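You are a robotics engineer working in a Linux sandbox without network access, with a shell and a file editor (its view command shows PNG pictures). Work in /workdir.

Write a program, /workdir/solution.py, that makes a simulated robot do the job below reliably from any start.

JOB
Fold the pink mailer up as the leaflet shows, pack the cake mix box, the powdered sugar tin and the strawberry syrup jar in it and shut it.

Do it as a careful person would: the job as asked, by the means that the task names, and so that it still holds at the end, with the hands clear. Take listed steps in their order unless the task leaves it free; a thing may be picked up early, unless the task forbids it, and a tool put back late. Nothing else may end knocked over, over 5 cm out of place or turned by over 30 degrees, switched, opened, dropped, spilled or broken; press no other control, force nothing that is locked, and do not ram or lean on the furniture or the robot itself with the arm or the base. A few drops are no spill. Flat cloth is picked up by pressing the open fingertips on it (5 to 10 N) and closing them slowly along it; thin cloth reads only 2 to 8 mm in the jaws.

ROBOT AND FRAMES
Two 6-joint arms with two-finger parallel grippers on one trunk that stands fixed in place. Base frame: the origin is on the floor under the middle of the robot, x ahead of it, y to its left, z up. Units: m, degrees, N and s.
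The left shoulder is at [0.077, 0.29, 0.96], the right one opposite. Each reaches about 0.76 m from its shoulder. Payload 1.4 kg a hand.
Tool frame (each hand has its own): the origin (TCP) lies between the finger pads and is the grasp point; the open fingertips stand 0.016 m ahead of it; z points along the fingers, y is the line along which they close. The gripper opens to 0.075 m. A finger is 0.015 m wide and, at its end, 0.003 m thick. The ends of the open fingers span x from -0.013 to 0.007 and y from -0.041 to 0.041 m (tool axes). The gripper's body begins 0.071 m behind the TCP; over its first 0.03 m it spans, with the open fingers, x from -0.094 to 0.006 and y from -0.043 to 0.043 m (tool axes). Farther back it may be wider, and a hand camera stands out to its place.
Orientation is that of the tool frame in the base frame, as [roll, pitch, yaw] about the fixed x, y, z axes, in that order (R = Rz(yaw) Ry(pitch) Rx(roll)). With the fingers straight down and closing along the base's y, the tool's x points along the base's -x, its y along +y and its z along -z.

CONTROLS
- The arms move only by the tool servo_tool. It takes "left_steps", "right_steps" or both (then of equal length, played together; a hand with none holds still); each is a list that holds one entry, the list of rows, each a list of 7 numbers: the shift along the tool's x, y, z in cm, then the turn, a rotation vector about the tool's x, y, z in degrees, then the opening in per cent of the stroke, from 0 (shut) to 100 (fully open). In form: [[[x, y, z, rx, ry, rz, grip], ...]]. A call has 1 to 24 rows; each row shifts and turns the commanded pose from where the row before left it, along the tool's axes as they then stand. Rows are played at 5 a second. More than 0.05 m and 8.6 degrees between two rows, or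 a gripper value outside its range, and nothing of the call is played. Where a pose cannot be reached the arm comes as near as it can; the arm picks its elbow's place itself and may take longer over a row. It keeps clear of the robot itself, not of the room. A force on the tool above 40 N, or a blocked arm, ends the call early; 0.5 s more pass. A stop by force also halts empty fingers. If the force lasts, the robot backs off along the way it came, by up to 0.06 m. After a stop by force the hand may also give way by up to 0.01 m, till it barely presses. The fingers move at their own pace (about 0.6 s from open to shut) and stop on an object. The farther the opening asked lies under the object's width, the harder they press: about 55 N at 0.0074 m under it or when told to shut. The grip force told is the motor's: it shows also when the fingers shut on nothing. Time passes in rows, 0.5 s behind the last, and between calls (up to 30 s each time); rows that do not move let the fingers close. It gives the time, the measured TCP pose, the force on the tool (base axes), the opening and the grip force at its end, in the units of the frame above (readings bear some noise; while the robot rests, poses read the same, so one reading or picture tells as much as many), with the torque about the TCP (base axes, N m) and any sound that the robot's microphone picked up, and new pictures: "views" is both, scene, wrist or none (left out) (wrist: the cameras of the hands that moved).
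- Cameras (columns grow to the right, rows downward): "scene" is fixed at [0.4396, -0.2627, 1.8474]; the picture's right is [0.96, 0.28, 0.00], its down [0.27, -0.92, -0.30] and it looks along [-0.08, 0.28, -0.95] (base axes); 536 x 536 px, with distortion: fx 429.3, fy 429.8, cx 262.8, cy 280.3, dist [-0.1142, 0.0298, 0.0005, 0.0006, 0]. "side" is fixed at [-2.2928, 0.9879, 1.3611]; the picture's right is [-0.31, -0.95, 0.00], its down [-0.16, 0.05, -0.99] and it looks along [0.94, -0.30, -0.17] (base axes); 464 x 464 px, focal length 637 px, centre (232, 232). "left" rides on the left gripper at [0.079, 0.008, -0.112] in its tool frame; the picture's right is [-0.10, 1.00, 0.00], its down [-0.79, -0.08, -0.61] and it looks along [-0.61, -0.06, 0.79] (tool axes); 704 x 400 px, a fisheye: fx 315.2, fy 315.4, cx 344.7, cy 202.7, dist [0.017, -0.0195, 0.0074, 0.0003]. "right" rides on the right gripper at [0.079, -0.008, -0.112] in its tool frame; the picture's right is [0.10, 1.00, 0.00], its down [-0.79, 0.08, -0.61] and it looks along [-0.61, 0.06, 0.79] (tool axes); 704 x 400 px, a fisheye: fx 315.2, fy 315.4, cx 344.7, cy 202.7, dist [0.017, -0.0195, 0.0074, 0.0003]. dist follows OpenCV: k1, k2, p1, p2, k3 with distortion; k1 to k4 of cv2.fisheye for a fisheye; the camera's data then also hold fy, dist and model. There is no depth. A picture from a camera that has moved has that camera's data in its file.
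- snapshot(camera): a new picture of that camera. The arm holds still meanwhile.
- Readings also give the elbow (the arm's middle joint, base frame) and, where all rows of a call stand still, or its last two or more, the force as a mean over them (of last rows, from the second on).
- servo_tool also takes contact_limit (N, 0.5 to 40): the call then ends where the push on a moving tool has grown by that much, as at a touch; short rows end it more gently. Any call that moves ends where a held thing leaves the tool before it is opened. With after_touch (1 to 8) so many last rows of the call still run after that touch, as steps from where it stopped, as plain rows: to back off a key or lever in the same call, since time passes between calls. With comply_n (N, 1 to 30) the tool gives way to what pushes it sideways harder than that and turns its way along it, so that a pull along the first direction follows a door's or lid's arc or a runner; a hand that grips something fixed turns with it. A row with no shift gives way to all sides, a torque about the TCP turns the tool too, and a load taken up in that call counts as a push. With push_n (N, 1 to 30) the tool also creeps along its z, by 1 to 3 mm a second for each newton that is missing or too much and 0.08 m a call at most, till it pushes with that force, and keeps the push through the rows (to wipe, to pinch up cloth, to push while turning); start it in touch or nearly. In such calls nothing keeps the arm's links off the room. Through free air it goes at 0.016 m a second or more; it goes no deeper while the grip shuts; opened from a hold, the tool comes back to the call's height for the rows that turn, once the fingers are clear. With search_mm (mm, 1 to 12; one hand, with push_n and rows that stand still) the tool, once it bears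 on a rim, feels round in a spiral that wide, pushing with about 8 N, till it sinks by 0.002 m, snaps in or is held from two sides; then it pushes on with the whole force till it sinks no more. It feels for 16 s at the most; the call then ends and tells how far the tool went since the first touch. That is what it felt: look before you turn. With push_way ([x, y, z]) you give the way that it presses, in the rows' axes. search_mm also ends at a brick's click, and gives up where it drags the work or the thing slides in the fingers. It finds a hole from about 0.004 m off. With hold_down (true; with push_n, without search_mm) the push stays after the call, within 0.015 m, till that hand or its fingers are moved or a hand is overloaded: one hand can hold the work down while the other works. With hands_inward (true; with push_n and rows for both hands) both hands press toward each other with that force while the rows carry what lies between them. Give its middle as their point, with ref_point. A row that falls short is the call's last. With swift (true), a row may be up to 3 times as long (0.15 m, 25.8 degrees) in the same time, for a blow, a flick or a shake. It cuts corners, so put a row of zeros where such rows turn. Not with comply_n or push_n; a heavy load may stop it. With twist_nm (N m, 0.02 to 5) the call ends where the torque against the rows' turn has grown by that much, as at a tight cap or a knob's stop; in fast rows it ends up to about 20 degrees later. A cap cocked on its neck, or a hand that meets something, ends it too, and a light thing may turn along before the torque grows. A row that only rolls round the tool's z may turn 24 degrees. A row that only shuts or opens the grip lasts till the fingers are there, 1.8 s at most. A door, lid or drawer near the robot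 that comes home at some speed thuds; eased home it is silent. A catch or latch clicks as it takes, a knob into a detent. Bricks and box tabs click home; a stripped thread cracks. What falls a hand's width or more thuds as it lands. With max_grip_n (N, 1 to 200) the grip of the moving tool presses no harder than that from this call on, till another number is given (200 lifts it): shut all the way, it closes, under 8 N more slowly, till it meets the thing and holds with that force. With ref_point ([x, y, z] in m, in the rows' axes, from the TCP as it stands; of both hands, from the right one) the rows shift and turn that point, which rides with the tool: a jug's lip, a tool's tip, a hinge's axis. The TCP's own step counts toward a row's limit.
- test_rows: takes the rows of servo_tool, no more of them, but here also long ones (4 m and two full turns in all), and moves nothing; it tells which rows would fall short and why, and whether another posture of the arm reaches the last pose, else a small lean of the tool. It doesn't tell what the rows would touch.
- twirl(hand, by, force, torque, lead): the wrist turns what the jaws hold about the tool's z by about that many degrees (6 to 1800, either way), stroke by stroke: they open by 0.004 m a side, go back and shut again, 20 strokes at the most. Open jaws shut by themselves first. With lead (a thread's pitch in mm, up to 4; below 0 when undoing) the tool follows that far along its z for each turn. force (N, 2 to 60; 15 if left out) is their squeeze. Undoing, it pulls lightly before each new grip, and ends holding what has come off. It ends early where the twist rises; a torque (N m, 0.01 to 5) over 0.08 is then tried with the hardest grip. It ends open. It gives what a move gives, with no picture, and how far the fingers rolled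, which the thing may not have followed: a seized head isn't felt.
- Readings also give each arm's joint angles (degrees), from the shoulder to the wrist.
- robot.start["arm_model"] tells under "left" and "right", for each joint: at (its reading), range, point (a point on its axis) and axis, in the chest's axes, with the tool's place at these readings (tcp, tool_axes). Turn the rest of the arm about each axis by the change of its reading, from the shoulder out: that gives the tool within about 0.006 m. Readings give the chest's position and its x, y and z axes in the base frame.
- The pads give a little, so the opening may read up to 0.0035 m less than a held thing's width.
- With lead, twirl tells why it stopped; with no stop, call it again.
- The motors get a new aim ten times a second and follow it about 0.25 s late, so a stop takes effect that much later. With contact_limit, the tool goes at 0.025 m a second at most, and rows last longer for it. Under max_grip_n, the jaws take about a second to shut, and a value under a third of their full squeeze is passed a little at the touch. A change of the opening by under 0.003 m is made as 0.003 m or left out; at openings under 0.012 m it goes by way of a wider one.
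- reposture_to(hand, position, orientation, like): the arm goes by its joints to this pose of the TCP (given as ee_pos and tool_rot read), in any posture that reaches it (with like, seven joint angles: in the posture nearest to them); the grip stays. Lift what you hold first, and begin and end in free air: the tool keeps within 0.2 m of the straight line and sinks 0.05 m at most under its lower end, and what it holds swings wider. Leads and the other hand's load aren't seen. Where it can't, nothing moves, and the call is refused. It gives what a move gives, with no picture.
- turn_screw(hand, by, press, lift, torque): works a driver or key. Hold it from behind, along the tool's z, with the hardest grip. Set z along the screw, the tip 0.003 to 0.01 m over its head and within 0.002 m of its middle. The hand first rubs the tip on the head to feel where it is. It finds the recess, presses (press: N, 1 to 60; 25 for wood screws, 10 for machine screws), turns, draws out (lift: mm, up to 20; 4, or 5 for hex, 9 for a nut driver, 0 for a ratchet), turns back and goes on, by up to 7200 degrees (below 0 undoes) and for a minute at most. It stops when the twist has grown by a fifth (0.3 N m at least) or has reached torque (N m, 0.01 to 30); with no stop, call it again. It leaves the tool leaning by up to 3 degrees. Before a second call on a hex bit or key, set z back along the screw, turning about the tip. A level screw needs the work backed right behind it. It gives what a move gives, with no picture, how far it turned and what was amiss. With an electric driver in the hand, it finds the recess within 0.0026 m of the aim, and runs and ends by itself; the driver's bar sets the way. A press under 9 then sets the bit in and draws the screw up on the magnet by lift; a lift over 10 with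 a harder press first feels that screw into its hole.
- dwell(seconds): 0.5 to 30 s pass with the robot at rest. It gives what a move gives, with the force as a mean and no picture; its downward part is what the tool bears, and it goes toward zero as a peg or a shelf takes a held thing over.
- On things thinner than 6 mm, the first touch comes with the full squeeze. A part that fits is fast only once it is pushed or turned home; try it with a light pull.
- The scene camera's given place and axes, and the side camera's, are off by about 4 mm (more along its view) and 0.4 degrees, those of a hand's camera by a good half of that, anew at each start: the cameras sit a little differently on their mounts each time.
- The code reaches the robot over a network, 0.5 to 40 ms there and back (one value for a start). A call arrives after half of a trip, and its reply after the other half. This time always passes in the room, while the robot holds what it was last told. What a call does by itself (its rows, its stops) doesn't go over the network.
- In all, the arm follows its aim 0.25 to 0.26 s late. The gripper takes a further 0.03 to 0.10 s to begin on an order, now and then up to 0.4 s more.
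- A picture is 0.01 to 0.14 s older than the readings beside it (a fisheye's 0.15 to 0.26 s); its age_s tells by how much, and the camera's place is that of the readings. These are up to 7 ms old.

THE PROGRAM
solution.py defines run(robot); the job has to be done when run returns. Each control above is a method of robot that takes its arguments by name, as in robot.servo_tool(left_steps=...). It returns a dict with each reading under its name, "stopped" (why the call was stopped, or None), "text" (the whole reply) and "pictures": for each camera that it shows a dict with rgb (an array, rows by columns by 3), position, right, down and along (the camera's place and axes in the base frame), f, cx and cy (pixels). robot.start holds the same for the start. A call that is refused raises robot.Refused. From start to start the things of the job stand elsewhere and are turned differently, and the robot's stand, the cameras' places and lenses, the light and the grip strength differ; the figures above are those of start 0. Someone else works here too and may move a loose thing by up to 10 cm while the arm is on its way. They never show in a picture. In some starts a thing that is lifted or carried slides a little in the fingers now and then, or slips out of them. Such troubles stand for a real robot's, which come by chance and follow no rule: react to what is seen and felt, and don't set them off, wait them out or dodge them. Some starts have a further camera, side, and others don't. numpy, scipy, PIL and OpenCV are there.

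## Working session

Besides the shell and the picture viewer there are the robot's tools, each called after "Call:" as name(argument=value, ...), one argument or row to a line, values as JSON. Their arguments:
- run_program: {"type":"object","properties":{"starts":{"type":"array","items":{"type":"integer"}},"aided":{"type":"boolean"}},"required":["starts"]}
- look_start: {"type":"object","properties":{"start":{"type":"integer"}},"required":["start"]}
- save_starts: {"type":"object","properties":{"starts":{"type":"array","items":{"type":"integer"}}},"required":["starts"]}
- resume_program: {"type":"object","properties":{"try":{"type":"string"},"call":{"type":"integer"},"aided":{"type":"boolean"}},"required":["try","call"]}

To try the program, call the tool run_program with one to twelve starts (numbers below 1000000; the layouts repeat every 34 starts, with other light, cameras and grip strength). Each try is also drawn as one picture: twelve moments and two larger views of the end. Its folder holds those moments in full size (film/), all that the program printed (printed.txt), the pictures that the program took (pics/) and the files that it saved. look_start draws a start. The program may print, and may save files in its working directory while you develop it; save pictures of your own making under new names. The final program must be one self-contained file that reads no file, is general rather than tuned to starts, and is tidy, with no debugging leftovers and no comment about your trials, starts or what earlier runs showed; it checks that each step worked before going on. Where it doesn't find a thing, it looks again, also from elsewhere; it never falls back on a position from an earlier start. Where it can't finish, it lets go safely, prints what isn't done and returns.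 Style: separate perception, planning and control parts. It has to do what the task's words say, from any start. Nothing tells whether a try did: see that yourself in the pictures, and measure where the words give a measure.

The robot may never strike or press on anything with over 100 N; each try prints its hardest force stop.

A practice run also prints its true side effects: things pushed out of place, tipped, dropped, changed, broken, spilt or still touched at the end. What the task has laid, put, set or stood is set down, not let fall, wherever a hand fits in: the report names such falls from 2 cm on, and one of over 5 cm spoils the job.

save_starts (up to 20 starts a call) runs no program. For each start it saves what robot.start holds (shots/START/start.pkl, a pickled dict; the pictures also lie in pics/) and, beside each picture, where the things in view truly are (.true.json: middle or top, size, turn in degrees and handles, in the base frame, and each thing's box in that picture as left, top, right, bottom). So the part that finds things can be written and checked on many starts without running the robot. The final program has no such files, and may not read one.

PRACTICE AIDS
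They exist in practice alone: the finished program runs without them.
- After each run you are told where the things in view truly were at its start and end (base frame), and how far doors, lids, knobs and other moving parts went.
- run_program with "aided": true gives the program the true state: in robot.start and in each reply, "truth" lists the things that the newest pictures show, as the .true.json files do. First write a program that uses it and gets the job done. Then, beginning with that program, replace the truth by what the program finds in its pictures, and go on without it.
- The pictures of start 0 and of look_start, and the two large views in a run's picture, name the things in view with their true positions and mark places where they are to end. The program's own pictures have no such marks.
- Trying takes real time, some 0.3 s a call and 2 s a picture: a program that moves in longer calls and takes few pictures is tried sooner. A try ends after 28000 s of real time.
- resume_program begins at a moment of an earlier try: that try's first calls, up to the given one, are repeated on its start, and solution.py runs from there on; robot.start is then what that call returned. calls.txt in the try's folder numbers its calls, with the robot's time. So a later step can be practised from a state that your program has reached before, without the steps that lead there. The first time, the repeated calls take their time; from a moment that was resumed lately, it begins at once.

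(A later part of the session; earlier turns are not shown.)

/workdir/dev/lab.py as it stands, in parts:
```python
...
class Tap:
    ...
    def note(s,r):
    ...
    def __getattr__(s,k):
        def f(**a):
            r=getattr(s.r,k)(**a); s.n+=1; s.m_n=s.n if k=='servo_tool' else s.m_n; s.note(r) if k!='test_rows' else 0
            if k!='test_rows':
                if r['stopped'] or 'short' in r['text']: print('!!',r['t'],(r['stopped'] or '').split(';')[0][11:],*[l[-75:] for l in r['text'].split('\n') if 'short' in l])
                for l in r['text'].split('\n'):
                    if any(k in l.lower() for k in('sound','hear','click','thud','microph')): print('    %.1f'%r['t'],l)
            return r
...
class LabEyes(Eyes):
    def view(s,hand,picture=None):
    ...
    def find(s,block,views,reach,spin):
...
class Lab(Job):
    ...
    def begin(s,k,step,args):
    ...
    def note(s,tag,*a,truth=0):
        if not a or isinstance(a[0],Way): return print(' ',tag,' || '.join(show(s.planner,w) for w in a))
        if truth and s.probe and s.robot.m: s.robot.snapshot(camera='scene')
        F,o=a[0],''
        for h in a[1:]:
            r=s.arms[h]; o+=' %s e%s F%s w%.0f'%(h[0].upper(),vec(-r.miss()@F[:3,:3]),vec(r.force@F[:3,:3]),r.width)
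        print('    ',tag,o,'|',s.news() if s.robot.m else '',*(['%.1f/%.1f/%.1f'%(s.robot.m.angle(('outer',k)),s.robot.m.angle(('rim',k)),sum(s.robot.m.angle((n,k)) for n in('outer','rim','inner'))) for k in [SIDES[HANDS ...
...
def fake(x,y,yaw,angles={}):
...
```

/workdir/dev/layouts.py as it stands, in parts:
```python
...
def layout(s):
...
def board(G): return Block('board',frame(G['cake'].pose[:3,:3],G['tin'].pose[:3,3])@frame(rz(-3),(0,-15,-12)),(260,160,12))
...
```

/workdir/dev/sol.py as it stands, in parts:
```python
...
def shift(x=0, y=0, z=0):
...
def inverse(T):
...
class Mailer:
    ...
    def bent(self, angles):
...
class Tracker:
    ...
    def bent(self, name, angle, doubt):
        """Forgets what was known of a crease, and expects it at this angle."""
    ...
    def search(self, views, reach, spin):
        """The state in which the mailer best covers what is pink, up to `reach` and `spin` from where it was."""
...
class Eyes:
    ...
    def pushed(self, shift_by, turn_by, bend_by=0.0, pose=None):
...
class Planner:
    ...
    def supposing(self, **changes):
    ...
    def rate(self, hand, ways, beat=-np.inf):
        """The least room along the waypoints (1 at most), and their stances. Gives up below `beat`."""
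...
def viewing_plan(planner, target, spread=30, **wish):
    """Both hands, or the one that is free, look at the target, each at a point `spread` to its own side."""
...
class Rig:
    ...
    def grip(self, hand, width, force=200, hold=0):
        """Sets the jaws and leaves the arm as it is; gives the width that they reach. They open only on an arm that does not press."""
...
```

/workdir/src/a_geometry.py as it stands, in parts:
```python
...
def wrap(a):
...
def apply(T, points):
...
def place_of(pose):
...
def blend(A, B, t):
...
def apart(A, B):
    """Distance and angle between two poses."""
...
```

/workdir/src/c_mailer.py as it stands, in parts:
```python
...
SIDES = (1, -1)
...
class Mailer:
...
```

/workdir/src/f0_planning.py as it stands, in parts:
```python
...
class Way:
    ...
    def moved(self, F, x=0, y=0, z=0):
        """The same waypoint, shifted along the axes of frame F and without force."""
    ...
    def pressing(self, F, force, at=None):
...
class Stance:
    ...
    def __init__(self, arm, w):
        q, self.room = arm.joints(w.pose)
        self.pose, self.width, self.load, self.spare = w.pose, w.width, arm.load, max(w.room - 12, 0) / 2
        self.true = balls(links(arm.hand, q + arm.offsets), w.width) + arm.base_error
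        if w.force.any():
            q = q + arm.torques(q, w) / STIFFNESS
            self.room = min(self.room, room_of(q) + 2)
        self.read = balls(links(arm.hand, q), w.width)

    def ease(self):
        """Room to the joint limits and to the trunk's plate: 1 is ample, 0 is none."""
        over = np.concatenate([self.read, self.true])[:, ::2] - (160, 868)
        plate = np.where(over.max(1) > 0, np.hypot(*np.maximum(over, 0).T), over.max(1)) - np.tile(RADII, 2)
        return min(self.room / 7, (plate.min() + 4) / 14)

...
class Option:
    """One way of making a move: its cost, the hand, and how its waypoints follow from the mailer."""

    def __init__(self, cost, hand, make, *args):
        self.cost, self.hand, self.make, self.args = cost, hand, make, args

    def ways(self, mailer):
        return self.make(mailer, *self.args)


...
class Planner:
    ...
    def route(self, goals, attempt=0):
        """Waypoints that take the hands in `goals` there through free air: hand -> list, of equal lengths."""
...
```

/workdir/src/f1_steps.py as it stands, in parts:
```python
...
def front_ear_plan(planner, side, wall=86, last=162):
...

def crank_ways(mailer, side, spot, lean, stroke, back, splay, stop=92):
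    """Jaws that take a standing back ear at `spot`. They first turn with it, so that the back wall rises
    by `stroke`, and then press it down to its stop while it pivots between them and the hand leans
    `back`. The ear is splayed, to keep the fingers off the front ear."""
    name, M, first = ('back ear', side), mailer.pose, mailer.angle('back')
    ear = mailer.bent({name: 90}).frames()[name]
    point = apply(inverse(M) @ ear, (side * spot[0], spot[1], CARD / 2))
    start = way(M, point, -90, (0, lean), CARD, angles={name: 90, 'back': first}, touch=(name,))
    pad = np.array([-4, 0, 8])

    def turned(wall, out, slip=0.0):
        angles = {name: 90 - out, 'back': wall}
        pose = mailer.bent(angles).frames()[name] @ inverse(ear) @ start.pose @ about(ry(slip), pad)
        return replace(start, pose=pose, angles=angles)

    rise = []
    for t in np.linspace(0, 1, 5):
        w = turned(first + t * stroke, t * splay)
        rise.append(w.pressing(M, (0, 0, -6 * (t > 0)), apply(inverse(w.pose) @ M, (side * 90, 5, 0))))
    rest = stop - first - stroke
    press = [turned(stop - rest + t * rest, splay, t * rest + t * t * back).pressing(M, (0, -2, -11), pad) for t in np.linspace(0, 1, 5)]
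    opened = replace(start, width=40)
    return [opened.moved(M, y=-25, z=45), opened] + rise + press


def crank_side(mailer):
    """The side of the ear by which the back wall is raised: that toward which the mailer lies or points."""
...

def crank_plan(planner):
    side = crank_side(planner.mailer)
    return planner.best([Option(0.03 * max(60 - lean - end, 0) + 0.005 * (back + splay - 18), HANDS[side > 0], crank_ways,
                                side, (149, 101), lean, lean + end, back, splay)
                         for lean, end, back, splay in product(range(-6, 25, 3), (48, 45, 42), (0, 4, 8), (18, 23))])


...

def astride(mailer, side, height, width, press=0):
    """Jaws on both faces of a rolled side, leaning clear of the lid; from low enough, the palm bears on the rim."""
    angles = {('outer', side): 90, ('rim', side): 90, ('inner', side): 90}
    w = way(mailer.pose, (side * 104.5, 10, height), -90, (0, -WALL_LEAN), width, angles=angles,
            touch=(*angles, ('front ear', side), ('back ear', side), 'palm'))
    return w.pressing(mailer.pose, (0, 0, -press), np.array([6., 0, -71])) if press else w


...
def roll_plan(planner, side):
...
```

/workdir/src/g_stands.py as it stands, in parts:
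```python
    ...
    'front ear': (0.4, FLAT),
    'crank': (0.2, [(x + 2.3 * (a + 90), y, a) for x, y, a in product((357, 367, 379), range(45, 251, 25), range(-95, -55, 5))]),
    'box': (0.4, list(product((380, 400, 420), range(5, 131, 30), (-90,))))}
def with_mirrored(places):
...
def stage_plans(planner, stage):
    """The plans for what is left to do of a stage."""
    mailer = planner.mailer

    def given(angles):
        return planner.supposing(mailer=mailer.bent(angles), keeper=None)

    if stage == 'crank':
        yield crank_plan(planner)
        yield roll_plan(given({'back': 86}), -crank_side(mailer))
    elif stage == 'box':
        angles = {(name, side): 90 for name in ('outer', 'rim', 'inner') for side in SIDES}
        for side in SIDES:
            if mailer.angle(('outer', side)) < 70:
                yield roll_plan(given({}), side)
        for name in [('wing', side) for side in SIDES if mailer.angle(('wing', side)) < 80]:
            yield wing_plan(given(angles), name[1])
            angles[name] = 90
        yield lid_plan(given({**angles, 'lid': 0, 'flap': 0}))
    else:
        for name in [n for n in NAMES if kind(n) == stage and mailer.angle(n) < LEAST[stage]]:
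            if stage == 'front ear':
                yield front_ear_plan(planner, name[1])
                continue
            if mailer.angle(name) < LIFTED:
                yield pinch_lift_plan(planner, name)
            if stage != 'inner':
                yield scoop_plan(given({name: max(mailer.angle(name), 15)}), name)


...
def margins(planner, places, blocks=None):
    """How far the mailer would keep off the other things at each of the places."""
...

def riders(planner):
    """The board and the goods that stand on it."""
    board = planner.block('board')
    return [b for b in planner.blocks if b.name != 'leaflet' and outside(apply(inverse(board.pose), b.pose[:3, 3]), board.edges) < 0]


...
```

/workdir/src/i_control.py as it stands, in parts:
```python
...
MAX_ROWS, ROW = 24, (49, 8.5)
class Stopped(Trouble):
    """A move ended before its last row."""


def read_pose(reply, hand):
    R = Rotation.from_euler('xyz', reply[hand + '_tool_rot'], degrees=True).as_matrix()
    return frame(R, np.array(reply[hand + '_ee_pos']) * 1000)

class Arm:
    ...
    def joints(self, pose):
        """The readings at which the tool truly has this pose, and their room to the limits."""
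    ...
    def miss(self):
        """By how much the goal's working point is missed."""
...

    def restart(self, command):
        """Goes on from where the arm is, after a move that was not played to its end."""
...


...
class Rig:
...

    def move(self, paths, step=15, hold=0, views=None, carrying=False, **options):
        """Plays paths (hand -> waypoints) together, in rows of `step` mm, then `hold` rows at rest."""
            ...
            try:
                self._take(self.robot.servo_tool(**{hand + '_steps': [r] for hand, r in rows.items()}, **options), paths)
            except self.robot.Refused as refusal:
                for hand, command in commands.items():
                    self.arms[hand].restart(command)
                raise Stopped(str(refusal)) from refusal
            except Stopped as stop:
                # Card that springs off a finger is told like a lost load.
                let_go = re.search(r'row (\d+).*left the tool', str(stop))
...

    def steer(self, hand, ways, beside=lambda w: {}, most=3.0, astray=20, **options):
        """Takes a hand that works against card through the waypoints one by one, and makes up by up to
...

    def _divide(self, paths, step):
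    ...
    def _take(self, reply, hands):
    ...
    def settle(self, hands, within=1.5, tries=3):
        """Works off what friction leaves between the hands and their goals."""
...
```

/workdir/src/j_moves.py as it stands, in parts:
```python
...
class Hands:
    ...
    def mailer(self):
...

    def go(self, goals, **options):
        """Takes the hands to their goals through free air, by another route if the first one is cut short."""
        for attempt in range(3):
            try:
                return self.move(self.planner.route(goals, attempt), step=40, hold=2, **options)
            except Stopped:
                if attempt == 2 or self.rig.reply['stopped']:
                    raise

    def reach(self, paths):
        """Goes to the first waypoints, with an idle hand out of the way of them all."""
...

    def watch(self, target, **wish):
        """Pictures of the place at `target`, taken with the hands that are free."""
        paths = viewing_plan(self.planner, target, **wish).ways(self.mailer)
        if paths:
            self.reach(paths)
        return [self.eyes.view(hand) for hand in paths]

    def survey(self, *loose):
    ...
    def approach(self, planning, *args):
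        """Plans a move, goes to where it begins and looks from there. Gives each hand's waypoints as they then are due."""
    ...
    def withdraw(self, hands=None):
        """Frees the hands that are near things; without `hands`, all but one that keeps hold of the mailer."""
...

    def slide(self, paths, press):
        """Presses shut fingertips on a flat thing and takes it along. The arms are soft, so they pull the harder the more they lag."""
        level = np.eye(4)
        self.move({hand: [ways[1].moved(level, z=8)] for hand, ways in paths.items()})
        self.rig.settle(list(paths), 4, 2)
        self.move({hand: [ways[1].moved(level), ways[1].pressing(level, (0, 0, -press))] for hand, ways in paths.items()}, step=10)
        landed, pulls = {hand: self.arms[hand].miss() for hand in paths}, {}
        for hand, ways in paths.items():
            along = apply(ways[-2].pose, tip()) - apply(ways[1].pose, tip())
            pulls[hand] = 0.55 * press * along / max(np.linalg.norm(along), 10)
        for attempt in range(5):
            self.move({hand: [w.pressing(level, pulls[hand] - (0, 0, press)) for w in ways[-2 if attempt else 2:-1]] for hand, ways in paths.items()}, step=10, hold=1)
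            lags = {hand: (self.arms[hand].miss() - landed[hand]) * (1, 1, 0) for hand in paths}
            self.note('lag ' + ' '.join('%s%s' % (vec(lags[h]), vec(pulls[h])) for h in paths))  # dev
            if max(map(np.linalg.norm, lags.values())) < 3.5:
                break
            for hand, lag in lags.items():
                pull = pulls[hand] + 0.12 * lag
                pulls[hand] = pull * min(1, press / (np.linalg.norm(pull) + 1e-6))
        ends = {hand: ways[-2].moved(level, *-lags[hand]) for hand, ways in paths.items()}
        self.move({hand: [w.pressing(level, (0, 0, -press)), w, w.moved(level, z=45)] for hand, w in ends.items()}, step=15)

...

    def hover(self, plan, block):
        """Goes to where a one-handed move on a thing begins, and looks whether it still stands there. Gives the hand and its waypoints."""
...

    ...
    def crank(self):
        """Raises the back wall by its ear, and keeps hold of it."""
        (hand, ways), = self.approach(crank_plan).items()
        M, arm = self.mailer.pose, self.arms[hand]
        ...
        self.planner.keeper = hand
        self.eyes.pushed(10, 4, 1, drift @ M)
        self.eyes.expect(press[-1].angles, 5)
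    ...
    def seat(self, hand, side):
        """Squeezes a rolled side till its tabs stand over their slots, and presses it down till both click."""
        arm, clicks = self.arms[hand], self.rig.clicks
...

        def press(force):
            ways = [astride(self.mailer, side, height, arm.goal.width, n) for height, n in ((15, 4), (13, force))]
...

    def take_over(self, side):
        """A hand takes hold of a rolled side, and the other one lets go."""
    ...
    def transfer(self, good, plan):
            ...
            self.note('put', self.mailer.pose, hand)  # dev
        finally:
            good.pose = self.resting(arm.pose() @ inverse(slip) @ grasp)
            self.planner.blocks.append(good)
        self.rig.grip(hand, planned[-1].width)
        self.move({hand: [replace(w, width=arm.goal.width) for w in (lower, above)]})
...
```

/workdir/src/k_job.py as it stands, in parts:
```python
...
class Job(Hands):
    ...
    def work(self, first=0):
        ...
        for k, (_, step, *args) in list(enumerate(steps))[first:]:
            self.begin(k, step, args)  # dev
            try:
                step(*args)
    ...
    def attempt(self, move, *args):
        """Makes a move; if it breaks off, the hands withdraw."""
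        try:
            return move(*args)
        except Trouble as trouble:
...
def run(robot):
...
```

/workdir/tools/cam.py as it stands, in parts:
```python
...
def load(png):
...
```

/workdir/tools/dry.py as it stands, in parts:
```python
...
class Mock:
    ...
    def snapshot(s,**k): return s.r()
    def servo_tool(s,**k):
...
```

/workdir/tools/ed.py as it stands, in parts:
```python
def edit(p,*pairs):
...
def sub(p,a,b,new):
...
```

```bash
cd /workdir
cat tools/ed.py; cat > /tmp/e.py <<'E'
from ed import *
sub('src/i_control.py','    def move(self, paths','    def steer(','''    def move(self, paths, step=15, hold=0, carrying=False, **options):
        """Plays paths (hand -> waypoints) together, in rows of `step` mm, then `hold` rows at rest.
        Rows that the arms could not follow are never sent: the move ends before them."""
        ways = {hand: w + w[-1:] * hold for hand, w in self._divide(paths, step).items()}
        done, count, barred = 0, len(next(iter(ways.values()))), False
        while done < count:
            before = {hand: self.arms[hand].memory() for hand in ways}
            steps, served = self._rows(ways, done, count)
            short = re.findall(r'row (\\d+)', self.robot.test_rows(**steps)['text'])
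            if short:
                for hand, memory in before.items():
                    self.arms[hand].recall(memory)
                count, barred = served[min(map(int, short)) - 1], True
                continue
            try:
                self._take(self.robot.servo_tool(**steps, **options), paths)
                done = served[-1] + 1
            except Stopped as stop:
                # Card that springs off a finger is told like a lost load.
                let_go = re.search(r'row (\\d+).*left the tool', str(stop))
                if carrying or not let_go:
                    raise
                done = served[np.clip(int(let_go[1]) - 1, 0, len(served) - 1)]
        if barred:
            raise Barred('a pose is out of reach')

    def _rows(self, ways, first, count):
        """The rows of one call from waypoint `first` on, and the waypoint that each row serves."""
        rows, served = {hand: [] for hand in ways}, []
        for k in range(first, count):
            if len(served) > MAX_ROWS - 4:
                break
            aims = {hand: self.arms[hand].aim(path[k]) for hand, path in ways.items()}
            parts = int(max(max(np.divide(apart(self.arms[hand].command, aim), ROW)) for hand, aim in aims.items())) + 1
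            for hand, aim in aims.items():
                rows[hand] += self.arms[hand].rows(aim, parts)
            served += [k] * parts
        return {hand + '_steps': [r] for hand, r in rows.items()}, served

''')
edit('src/i_control.py',('''    """A move ended before its last row."""
''','''    """A move ended before its last row."""


class Barred(Stopped):
    """A move was ended before a row that the arms could not have followed."""
'''),
('''    def restart(self, command):''','''    def memory(self):
        return self.command, self.goal, self.sense.copy(), self.trim.copy()

    def recall(self, memory):
        self.command, self.goal, self.sense, self.trim = memory

    def restart(self, command):'''))
edit('src/f0_planning.py',('''        """Room to the joint limits and to the trunk's plate: 1 is ample, 0 is none."""''','''        """Room to the joint limits, the trunk's plate and the arm's own foot: 1 is ample, 0 is none."""'''),
('''        return min(self.room / 7, (plate.min() + 4) / 14)''','''        foot = np.linalg.norm((self.read - self.mount).clip((-np.inf, -np.inf, 20)) - (0, 0, 20), axis=1) - RADII
        return min(self.room / 7, (plate.min() + 4) / 14, (foot[:HAND_BALLS + 5].min() - 55) / 20)'''),
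('''        q, self.room = arm.joints(w.pose)
''','''        (q, self.room), self.mount = arm.joints(w.pose), MOUNT[arm.hand]
'''),
('''        self.cost, self.hand, self.make, self.args = cost, hand, make, args
''','''        self.cost, self.hand, self.make, self.args = cost + Option.whim * Option.random.random(), hand, make, args
'''),
('''waypoints follow from the mailer."""

''','''waypoints follow from the mailer."""

    whim = 0.0      # how much chance adds to the costs, so that a move that has failed is made in another way
    random = np.random.default_rng(0)

'''))
sub('src/j_moves.py','    def go(self','    def reach(','''    def go(self, goals, **options):
        """Takes the hands to their goals through free air, by another route if the first one is barred."""
        for attempt in range(4):
            try:
                return self.move(self.planner.route(goals, attempt), step=40, hold=2, **options)
            except Barred:
                if attempt == 3:
                    raise

''')
edit('src/j_moves.py',('''        if paths:
            self.reach(paths)
        return [self.eyes.view(hand) for hand in paths]
''','''        return self.look(paths)

    def look(self, paths):
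        """Pictures from the paths' first waypoints, or from as near to them as the hands get."""
        try:
            self.reach(paths)
        except Barred:
            self.move({hand: [self.arms[hand].goal] for hand in paths}, hold=2)
        return [self.eyes.view(hand) for hand in paths]
'''),
('''        paths = viewing_plan(self.planner, target, **wish).ways(self.mailer)
        return self.look(paths)
''','''        paths = viewing_plan(self.planner, target, **wish).ways(self.mailer)
        return self.look(paths) if paths else []
'''))
sub('src/j_moves.py','    def slide(','    def hover(','''    def slide(self, paths, press):
        """Presses shut fingertips on a flat thing and takes it along. The arms are soft, so they pull as hard as friction asks."""
        level = np.eye(4)
        self.move({hand: [ways[1].moved(level, z=8)] for hand, ways in paths.items()})
        self.rig.settle(list(paths), 4, 2)
        self.move({hand: [ways[1].moved(level), ways[1].pressing(level, (0, 0, -press))] for hand, ways in paths.items()}, step=10)
        pulled = {}
        for hand, ways in paths.items():
            along = apply(ways[-2].pose, tip()) - apply(ways[1].pose, tip())
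            pulled[hand] = [w.pressing(level, 0.5 * press * along / max(np.linalg.norm(along), 15) - (0, 0, press)) for w in ways[2:-1]]
        self.move(pulled, step=10, hold=1)
        self.note('slid', level, *paths, truth=1)  # dev
        ends = {hand: ways[-2].moved(level, *-self.arms[hand].miss()[:2]) for hand, ways in paths.items()}
        self.move({hand: [w.pressing(level, (0, 0, -press)), w, w.moved(level, z=45)] for hand, w in ends.items()}, step=15)

    def drag(self, target):
        """Slides the mailer with both hands. It slips a little under them, so they aim beyond the target."""
        self.slide(self.approach(drag_plan, blend(self.mailer.pose, target, 1.12)), DRAG_PRESS)
        self.eyes.pushed(10, 4, 0.5, target)

''')
edit('src/k_job.py',('''            if paths:
                self.reach(paths)
                views = [self.eyes.view(hand) for hand in paths]
''','''            if paths:
                views = self.look(paths)
'''))
edit('dev/lab.py',("""            if k!='test_rows':
""","""            if k=='test_rows' and 'row ' in r['text'][6:] and 'short' in r['text']: print('!?',s.last['t'],*[l[:1]+' '+l[l.find('(row'):][:85] for l in r['text'].split('\\n') if 'short' in l])
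            if k!='test_rows':
"""),
("        if truth and s.probe and s.robot.m: s.robot.snapshot(camera='scene')\n","        if truth and s.probe and s.robot.m: s.robot.snapshot(camera='scene')\n        if s.probe>2: print('pic',s.robot.n+1); s.robot.snapshot(camera=a[1])\n"))
E
PYTHONPATH=tools python3 /tmp/e.py; grep -n "def blend" -A8 src/a_geometry.py; sed -n 1,30p src/a_geometry.py; tail -3 runs/078_start0/calls.txt;  sed -n 5,8p runs/078_start0/calls.txt
```

```text
def edit(p,*pairs):
    p='/workdir/'+p; s=open(p).read()
    for a,b in pairs:
        assert s.count(a)>=1,(p,a); s=s.replace(a,b)
    open(p,'w').write(s)
def sub(p,a,b,new):
    p='/workdir/'+p; s=open(p).read(); i=s.index(a); j=s.index(b,i) if b else len(s); open(p,'w').write(s[:i]+new+s[j:])
108:def blend(A, B, t):
109-    R = A[:3, :3] @ turn(turn_vector(A[:3, :3].T @ B[:3, :3]) * t)
110-    return frame(R, A[:3, 3] * (1 - t) + B[:3, 3] * t)
111-
112-
113-def apart(A, B):
114-    """Distance and angle between two poses."""
115-    c = (np.trace(A[:3, :3].T @ B[:3, :3]) - 1) / 2
116-    return np.linalg.norm(A[:3, 3] - B[:3, 3]), np.degrees(np.arccos(np.clip(c, -1, 1)))
"""Fold the pink mailer as its leaflet shows, pack the three goods in it and shut it.

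Parts: geometry, models of robot and mailer, perception, planning, control, the steps of the job.
Lengths are in millimetres and angles in degrees, except for joint angles (radians).
"""
import re
from copy import copy
from dataclasses import dataclass, field, replace
from heapq import heappop, heappush
from itertools import product

import cv2
import numpy as np
from scipy.optimize import least_squares
from scipy.spatial import ConvexHull
from scipy.spatial.distance import cdist
from scipy.spatial.transform import Rotation


class Trouble(Exception):
    """A step could not be done as planned."""


# ---------------------------------------------------------------------------------------------
# Geometry
# ---------------------------------------------------------------------------------------------

def cos(a):
    return np.cos(np.radians(a))

2562 113.2 s test_rows
2563 116.0 s servo_tool
2564 117.1 s servo_tool
5 3.2 s test_rows
6 3.2 s test_rows
7 3.3 s test_rows
8 3.3 s test_rows
```

```bash
cd /workdir && cat > /tmp/e.py <<'E'
from ed import *
edit('src/f1_steps.py',
('def crank_ways(mailer, side, spot, lean, stroke, back, splay, stop=92):','def crank_ways(mailer, side, spot, lean, stroke, back, splay, ahead, stop=92):'),
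('''    by `stroke`, and then press it down to its stop while it pivots between them and the hand leans
    `back`. The ear is splayed, to keep the fingers off the front ear."""''','''    by `stroke` while the mailer slides `ahead`, and then press it down to its stop while it pivots between
    them and the hand leans `back`. The ear is splayed, to keep the fingers off the front ear."""'''),
('''    def turned(wall, out, slip=0.0):
        angles = {name: 90 - out, 'back': wall}
        pose = mailer.bent(angles)''','''    def turned(wall, part, slip=0.0):
        angles, carry = {name: 90 - part * splay, 'back': wall}, shift(*part * ahead * M[:3, 1])
        pose = carry @ mailer.bent(angles)'''),
('''        return replace(start, pose=pose, angles=angles)

    rise''','''        return replace(start, pose=pose, angles=angles, carry=carry)

    rise'''),
('''        w = turned(first + t * stroke, t * splay)
        rise.append(w.pressing(M, (0, 0, -6 * (t > 0)), apply(inverse(w.pose) @ M, (side * 90, 5, 0))))''',
'''        w = turned(first + t * stroke, t)
        rise.append(w.pressing(M, np.array([0, min(ahead / 8, 3), -6]) * (t > 0), apply(inverse(w.pose) @ w.carry @ M, (side * 90, 5, 0))))'''),
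('turned(stop - rest + t * rest, splay, t','turned(stop - rest + t * rest, 1, t'),
('''def crank_plan(planner):
    side = crank_side(planner.mailer)
''','''def crank_plan(planner, ahead):
    side = crank_side(planner.mailer)
'''),('lean + end, back, splay)','lean + end, back, splay, ahead)'))
edit('src/i_control.py',('''            except Stopped as stop:
                # Card''','''            except self.robot.Refused as refusal:
                for hand, memory in before.items():
                    self.arms[hand].recall(memory)
                raise Barred(str(refusal)) from refusal
            except Stopped as stop:
                # Card'''))
E
PYTHONPATH=tools python3 /tmp/e.py; cat > /tmp/m.py <<'E'
import sys; sys.path[:0]=['/workdir/dev','/workdir/tools']
from layouts import *
A={'front':87,**{(n,s):88 for n in('front ear','back ear') for s in SIDES},**{('inner',s):20 for s in SIDES}}
for yaw in (-100,-90,-75,-60):
  for y in (60,120,190):
    o=[]
    for x in range(330,451,20):
        p=fake(x,y,yaw,A); p.floor=-.1; c=[crank_plan(p,a).value for a in (0,40)]
        p=fake(x,y,yaw,{**A,'back':86}); p.floor=-.1; r=roll_plan(p,1).value
        s=p.rate('right',[astride(p.mailer,1,13,14,29),astride(p.mailer,1,13,30,29)])[0]
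        o.append('%d:%s/%s r%s s%s'%(x,*['%.0f'%(v*10) if v>-.1 else '-' for v in (*c,r,s)]))
    print(yaw,y,'  '.join(o))
E
time python3 /tmp/m.py
```

```text
-100 60 330:3/3 r- s-  350:2/2 r- s-  370:1/1 r4 s-  390:-1/-1 r7 s6  410:-/- r7 s9  430:-/- r7 s9  450:-/- r7 s9
-100 120 330:3/3 r- s-  350:3/3 r- s-  370:2/2 r5 s-  390:1/1 r7 s8  410:-1/-1 r7 s9  430:-/- r7 s9  450:-/- r7 s9
-100 190 330:3/3 r- s-  350:3/3 r- s-  370:3/3 r6 s-  390:1/1 r7 s9  410:0/0 r7 s9  430:-/- r7 s9  450:-/- r7 s9
-90 60 330:-/3 r- s-  350:-/3 r0 s-  370:3/3 r7 s2  390:1/1 r7 s9  410:0/0 r7 s9  430:-/- r7 s9  450:-/- r7 s9
-90 120 330:-/3 r- s-  350:-/3 r2 s-  370:3/3 r7 s4  390:2/2 r7 s9  410:1/1 r7 s9  430:-1/-1 r7 s9  450:-/- r7 s9
-90 190 330:-/3 r- s-  350:-/3 r3 s-  370:3/3 r7 s6  390:2/2 r7 s9  410:1/1 r7 s9  430:0/0 r7 s9  450:-/- r7 s9
-75 60 330:-/- r7 s-  350:-/- r7 s8  370:-/3 r7 s9  390:-1/3 r7 s9  410:3/3 r7 s9  430:2/2 r7 s9  450:0/0 r7 s9
-75 120 330:-/- r7 s-  350:-/- r7 s9  370:-/3 r7 s9  390:-/3 r7 s9  410:3/3 r7 s9  430:2/2 r7 s9  450:1/1 r7 s9
-75 190 330:-/- r7 s0  350:-/- r7 s9  370:-/3 r7 s9  390:-/3 r7 s9  410:3/3 r7 s9  430:2/2 r7 s9  450:1/1 r7 s9
-60 60 330:-/- r7 s9  350:-/- r7 s9  370:-/- r7 s9  390:-/1 r7 s9  410:-/3 r7 s9  430:3/3 r7 s9  450:3/3 r6 s9
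-60 120 330:-/- r7 s9  350:-/- r7 s9  370:-/- r7 s9  390:-/-1 r7 s9  410:-/3 r7 s9  430:1/3 r7 s9  450:3/3 r7 s9
-60 190 330:-/- r7 s9  350:-/- r7 s9  370:-/- r7 s9  390:-/-1 r7 s9  410:-/3 r7 s9  430:-1/3 r7 s9  450:3/3 r7 s9
real	4m46.621s
user	4m20.463s
sys	0m25.877s
```

```bash
cd /workdir && cat > /tmp/e.py <<'E'
from ed import *
edit('src/f1_steps.py',
('def astride(mailer, side, height, width, press=0):','def astride(mailer, side, height, width, press=0, inward=0):'),
('(side * 104.5, 10, height), -90','(side * (104.5 - inward), 10, height), -90'))
sub('src/j_moves.py','        def press(force):','    def take_over','''        def press(force, width, inward=0):
            ways = [astride(self.mailer, side, height, width, n, inward) for height, n in ((17, 0), (15, 4), (13, force))]
            try:
                self.move({hand: ways}, step=5, hold=1)
            except Barred:
                pass
            self.note('pressed', self.mailer.pose, hand, truth=2)  # dev
            self.move({hand: ways[:1]})

        for squeeze, force in ((5, 22), (7, 25), (4, 28), (5, 30)):
            self.rig.grip(hand, 14)
            press(force, 30, 8)
            self.move({hand: [astride(self.mailer, side, 17, 14)]}, step=5)
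            self.rig.grip(hand, 0, 35)
            press(force, self.rig.grip(hand, 0, squeeze))
            press(force, self.rig.grip(hand, 14 if self.rig.clicks == clicks else 30))
            if self.rig.clicks - clicks >= 2:
                break
        self.move({hand: [astride(self.mailer, side, 25, 30)]})

''')
edit('src/j_moves.py',('''        """Squeezes a rolled side till its tabs stand over their slots, and presses it down till both click."""''',
'''        """Presses the rim of a rolled side level, squeezes the side till its tabs stand over their slots, and presses till both click."""'''),
('self.approach(crank_plan).items()','self.approach(crank_plan, crank_advance(self.planner)).items()'),
('self.eyes.pushed(10, 4, 1, drift @ M)','self.eyes.pushed(10, 4, 1, drift @ press[-1].carry @ M)'))
edit('src/g_stands.py',('''        yield crank_plan(planner)
        yield roll_plan(given({'back': 86}), -crank_side(mailer))
''','''        ahead = crank_advance(planner)
        yield crank_plan(planner, ahead)
        yield roll_plan(planner.supposing(mailer=Mailer(mailer.pose @ shift(y=ahead - 25), {**mailer.angles, 'back': 86})), -crank_side(mailer))
'''),
('''def riders(planner):''','''def crank_advance(planner):
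    """How far the mailer is to slide away from the trunk while its back wall is raised, to give the next hand room."""
    mailer = planner.mailer
    x, _, a = with_mirrored([place_of(mailer.pose)])[int(crank_side(mailer) > 0)]
    raised = planner.supposing(mailer=mailer.bent({'back': 90}))
    steps = np.linspace(np.clip(np.interp(wrap(a + 90), [0, 15, 30], [406, 412, 445]) - x, 15, 60), 10, 6)
    return steps[np.argmax(np.minimum(margins(raised, [place_of(mailer.pose @ shift(y=far - 8)) for far in steps]), 3))]


def riders(planner):'''),
("product((357, 367, 379), range(45, 251, 25), range(-95, -55, 5))","product((335, 350, 365), range(45, 251, 25), range(-90, -55, 5))"))
edit('src/k_job.py',('''        """Makes a move; if it breaks off, the hands withdraw."""
        try:
''','''        """Makes a move, in another way if this step has made it before; if it breaks off, the hands withdraw."""
        Option.whim = 0 if move == self.drag else min(0.12 * self.made.count(move), 0.36)
        self.made.append(move)
        try:
'''),('''        finally:
            self.eyes.pushed(6, 2.5, 1)
''','''        finally:
            Option.whim = 0
            self.eyes.pushed(6, 2.5, 1)
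'''),('''            self.begin(k, step, args)  # dev
''','''            self.made = []
            self.begin(k, step, args)  # dev
'''))
E
PYTHONPATH=tools python3 /tmp/e.py; tools/exp "stop=99,probe=1"; cat > /tmp/p.py <<'E'
import sys; sys.path[:0]=['/workdir/dev','/workdir/tools']
from layouts import *
import cProfile,pstats
A={'front':87,**{(n,s):88 for n in('front ear','back ear') for s in SIDES},**{('inner',s):20 for s in SIDES}}
p=fake(350,100,-90,A); m,G=layout(24); p.blocks=list(G.values())+[board(G)]
print(crank_advance(p))
cProfile.run("print(crank_plan(p,40).value,front_ear_plan(fake(350,100,-90,{'front':87}),1).value)",'/tmp/prof'); pstats.Stats('/tmp/prof').sort_stats('tottime').print_stats(14)
E
python3 /tmp/p.py | cut -c1-130; sed -n 30,106p src/a_geometry.py; sed -n 60,125p src/c_mailer.py
```

```text
56.0
0.3033032434361925 0.88
Thu Dec 31 20:32:43 2026    /tmp/prof

         2679887 function calls in 5.235 seconds

   Ordered by: internal time
   List reduced from 198 to 14 due to restriction <14>

   ncalls  tottime  percall  cumtime  percall filename:lineno(function)
     2511    1.415    0.001    2.854    0.001 /workdir/src/f0_planning.py:52(clearance)
    39571    0.813    0.000    0.813    0.000 {method 'reduce' of 'numpy.ufunc' objects}
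    35789    0.218    0.000    0.218    0.000 {Rodrigues}
     6483    0.207    0.000    0.899    0.000 /workdir/src/c_mailer.py:77(frames)
      900    0.162    0.000    0.341    0.000 /workdir/src/f1_steps.py:118(touching)
    84342    0.141    0.000    0.141    0.000 /workdir/src/a_geometry.py:32(sin)
    84342    0.139    0.000    0.139    0.000 /workdir/src/a_geometry.py:28(cos)
     7295    0.139    0.000    0.494    0.000 /workdir/src/b_robot.py:20(links)
   129568    0.125    0.000    0.125    0.000 {built-in method numpy.array}
    92588    0.106    0.000    0.292    0.000 /workdir/src/a_geometry.py:64(frame)
     2742    0.089    0.000    0.179    0.000 /workdir/src/b_robot.py:41(joints_for)
    36617    0.080    0.000    0.220    0.000 /workdir/src/a_geometry.py:76(about)
   123620    0.069    0.000    0.069    0.000 {pointPolygonTest}




def sin(a):
    return np.sin(np.radians(a))


def wrap(a):
    return (a + 180) % 360 - 180


def rx(a):
    c, s = cos(a), sin(a)
    return np.array([[1, 0, 0], [0, c, -s], [0, s, c]])


def ry(a):
    c, s = cos(a), sin(a)
    return np.array([[c, 0, s], [0, 1, 0], [-s, 0, c]])


def rz(a):
    c, s = cos(a), sin(a)
    return np.array([[c, -s, 0], [s, c, 0], [0, 0, 1]])


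def turn(vector):
    """The rotation matrix of a rotation vector."""
    return cv2.Rodrigues(np.radians(np.asarray(vector, float)))[0]


def turn_vector(R):
    return Rotation.from_matrix(R).as_rotvec(degrees=True)


def frame(R=None, p=(0, 0, 0)):
    T = np.eye(4)
    T[:3, 3] = p
    if R is not None:
        T[:3, :3] = R
    return T


def shift(x=0, y=0, z=0):
    return frame(None, (x, y, z))


def about(R, point):
    """The motion that turns by R about a point."""
    point = np.asarray(point, float)
    return frame(R, point - R @ point)


def inverse(T):
    return frame(T[:3, :3].T, -T[:3, :3].T @ T[:3, 3])


def apply(T, points):
    return np.asarray(points, float) @ T[:3, :3].T + T[:3, 3]


def carried(poses, points):
    """The points as they ride with each of the poses."""
    return points @ poses[:, :3, :3].transpose(0, 2, 1) + poses[:, None, :3, 3]


def poses_of(places, z):
    """Upright poses at a height, for places that are given as (x, y, heading)."""
    return np.array([frame(rz(a), (x, y, z)) for x, y, a in places])


def place_of(pose):
    return np.r_[pose[:2, 3], heading(pose)]


def heading(T):
    return np.degrees(np.arctan2(T[1, 0], T[0, 0]))

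    return (points[..., :2] @ edges[:, :2].T + edges[:, 2]).max(-1)


EDGES = np.array([edge_lines(p.outline) for p in PANELS.values()])


@dataclass
class Mailer:
    pose: np.ndarray
    angles: dict = field(default_factory=dict)

    def angle(self, name):
        return self.angles.get(name, 0.0)

    def bent(self, angles):
        return Mailer(self.pose, {**self.angles, **angles})

    def frames(self):
        """For each panel, the motion from its place in the flat blank to its place in the room."""
        frames = {}
        for name, p in PANELS.items():
            frames[name] = frames.get(p.parent, self.pose)
            if self.angle(name):
                axis = np.array([sin(p.outward), -cos(p.outward), 0])
                frames[name] = frames[name] @ about(turn(axis * self.angle(name)), (*p.crease, CARD / 2))
        return frames

    def crease(self, name):
        """A frame under a crease, fixed to the parent panel: x along it, the flat panel toward -y."""
        p = PANELS[name]
        return self.frames()[p.parent] @ frame(rz(p.outward + 90), (*p.crease, 0))


class Block:
    """An upright box or cylinder; its frame lies in the middle of its foot."""

    def __init__(self, name, pose, size, round_=False):
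        self.name, self.pose, self.size, self.round = name, pose, np.array(size, float), round_
        turns = np.arange(0, 360, 30)
        self.outline = self.size[:2] / 2 * (np.c_[cos(turns), sin(turns)] if round_ else [(1, 1), (-1, 1), (-1, -1), (1, -1)])
        self.edges = edge_lines(self.outline)
        self.packed = None      # its pose in the mailer's frame, once it is in there

    def at(self, pose):
        return Block(self.name, pose, self.size, self.round)

    def corners(self):
        return apply(self.pose, [(x, y, z) for z in (0, self.size[2]) for x, y in self.outline])

    def ring(self, height):
        """Points round the outline at a height, and their outward normals."""
        if self.round:
            turns = np.arange(0, 360, 12)
            normals = np.c_[cos(turns), sin(turns), 0 * turns]
            return normals * self.size / 2 + (0, 0, height), normals
        points = np.vstack([np.linspace(a, b, int(np.sqrt(np.linalg.norm(b - a))) + 2)[1:-1]
                            for a, b in zip(self.outline, np.roll(self.outline, -1, 0))])
        normals = np.trunc(points / self.size[:2] * 2.001)
        return np.c_[points, np.full(len(points), height)], np.c_[normals, np.zeros(len(points))]


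BOARD = Block('board', shift(560, -200, TABLE), (260, 160, 12))
GOODS = [Block('cake', np.eye(4), (54, 105, 28)), Block('tin', np.eye(4), (55, 55, 28), True), Block('jar', np.eye(4), (45, 45, 43), True)]
LEAFLET = Block('leaflet', frame(rz(-70), (750, 350, TABLE)), (424, 170, 265))
SHEET = frame(rx(60), (0, -85, 0))      # the leaflet's face, in its frame
LID_FOOT = 33       # the height at which the jar's lid begins
```

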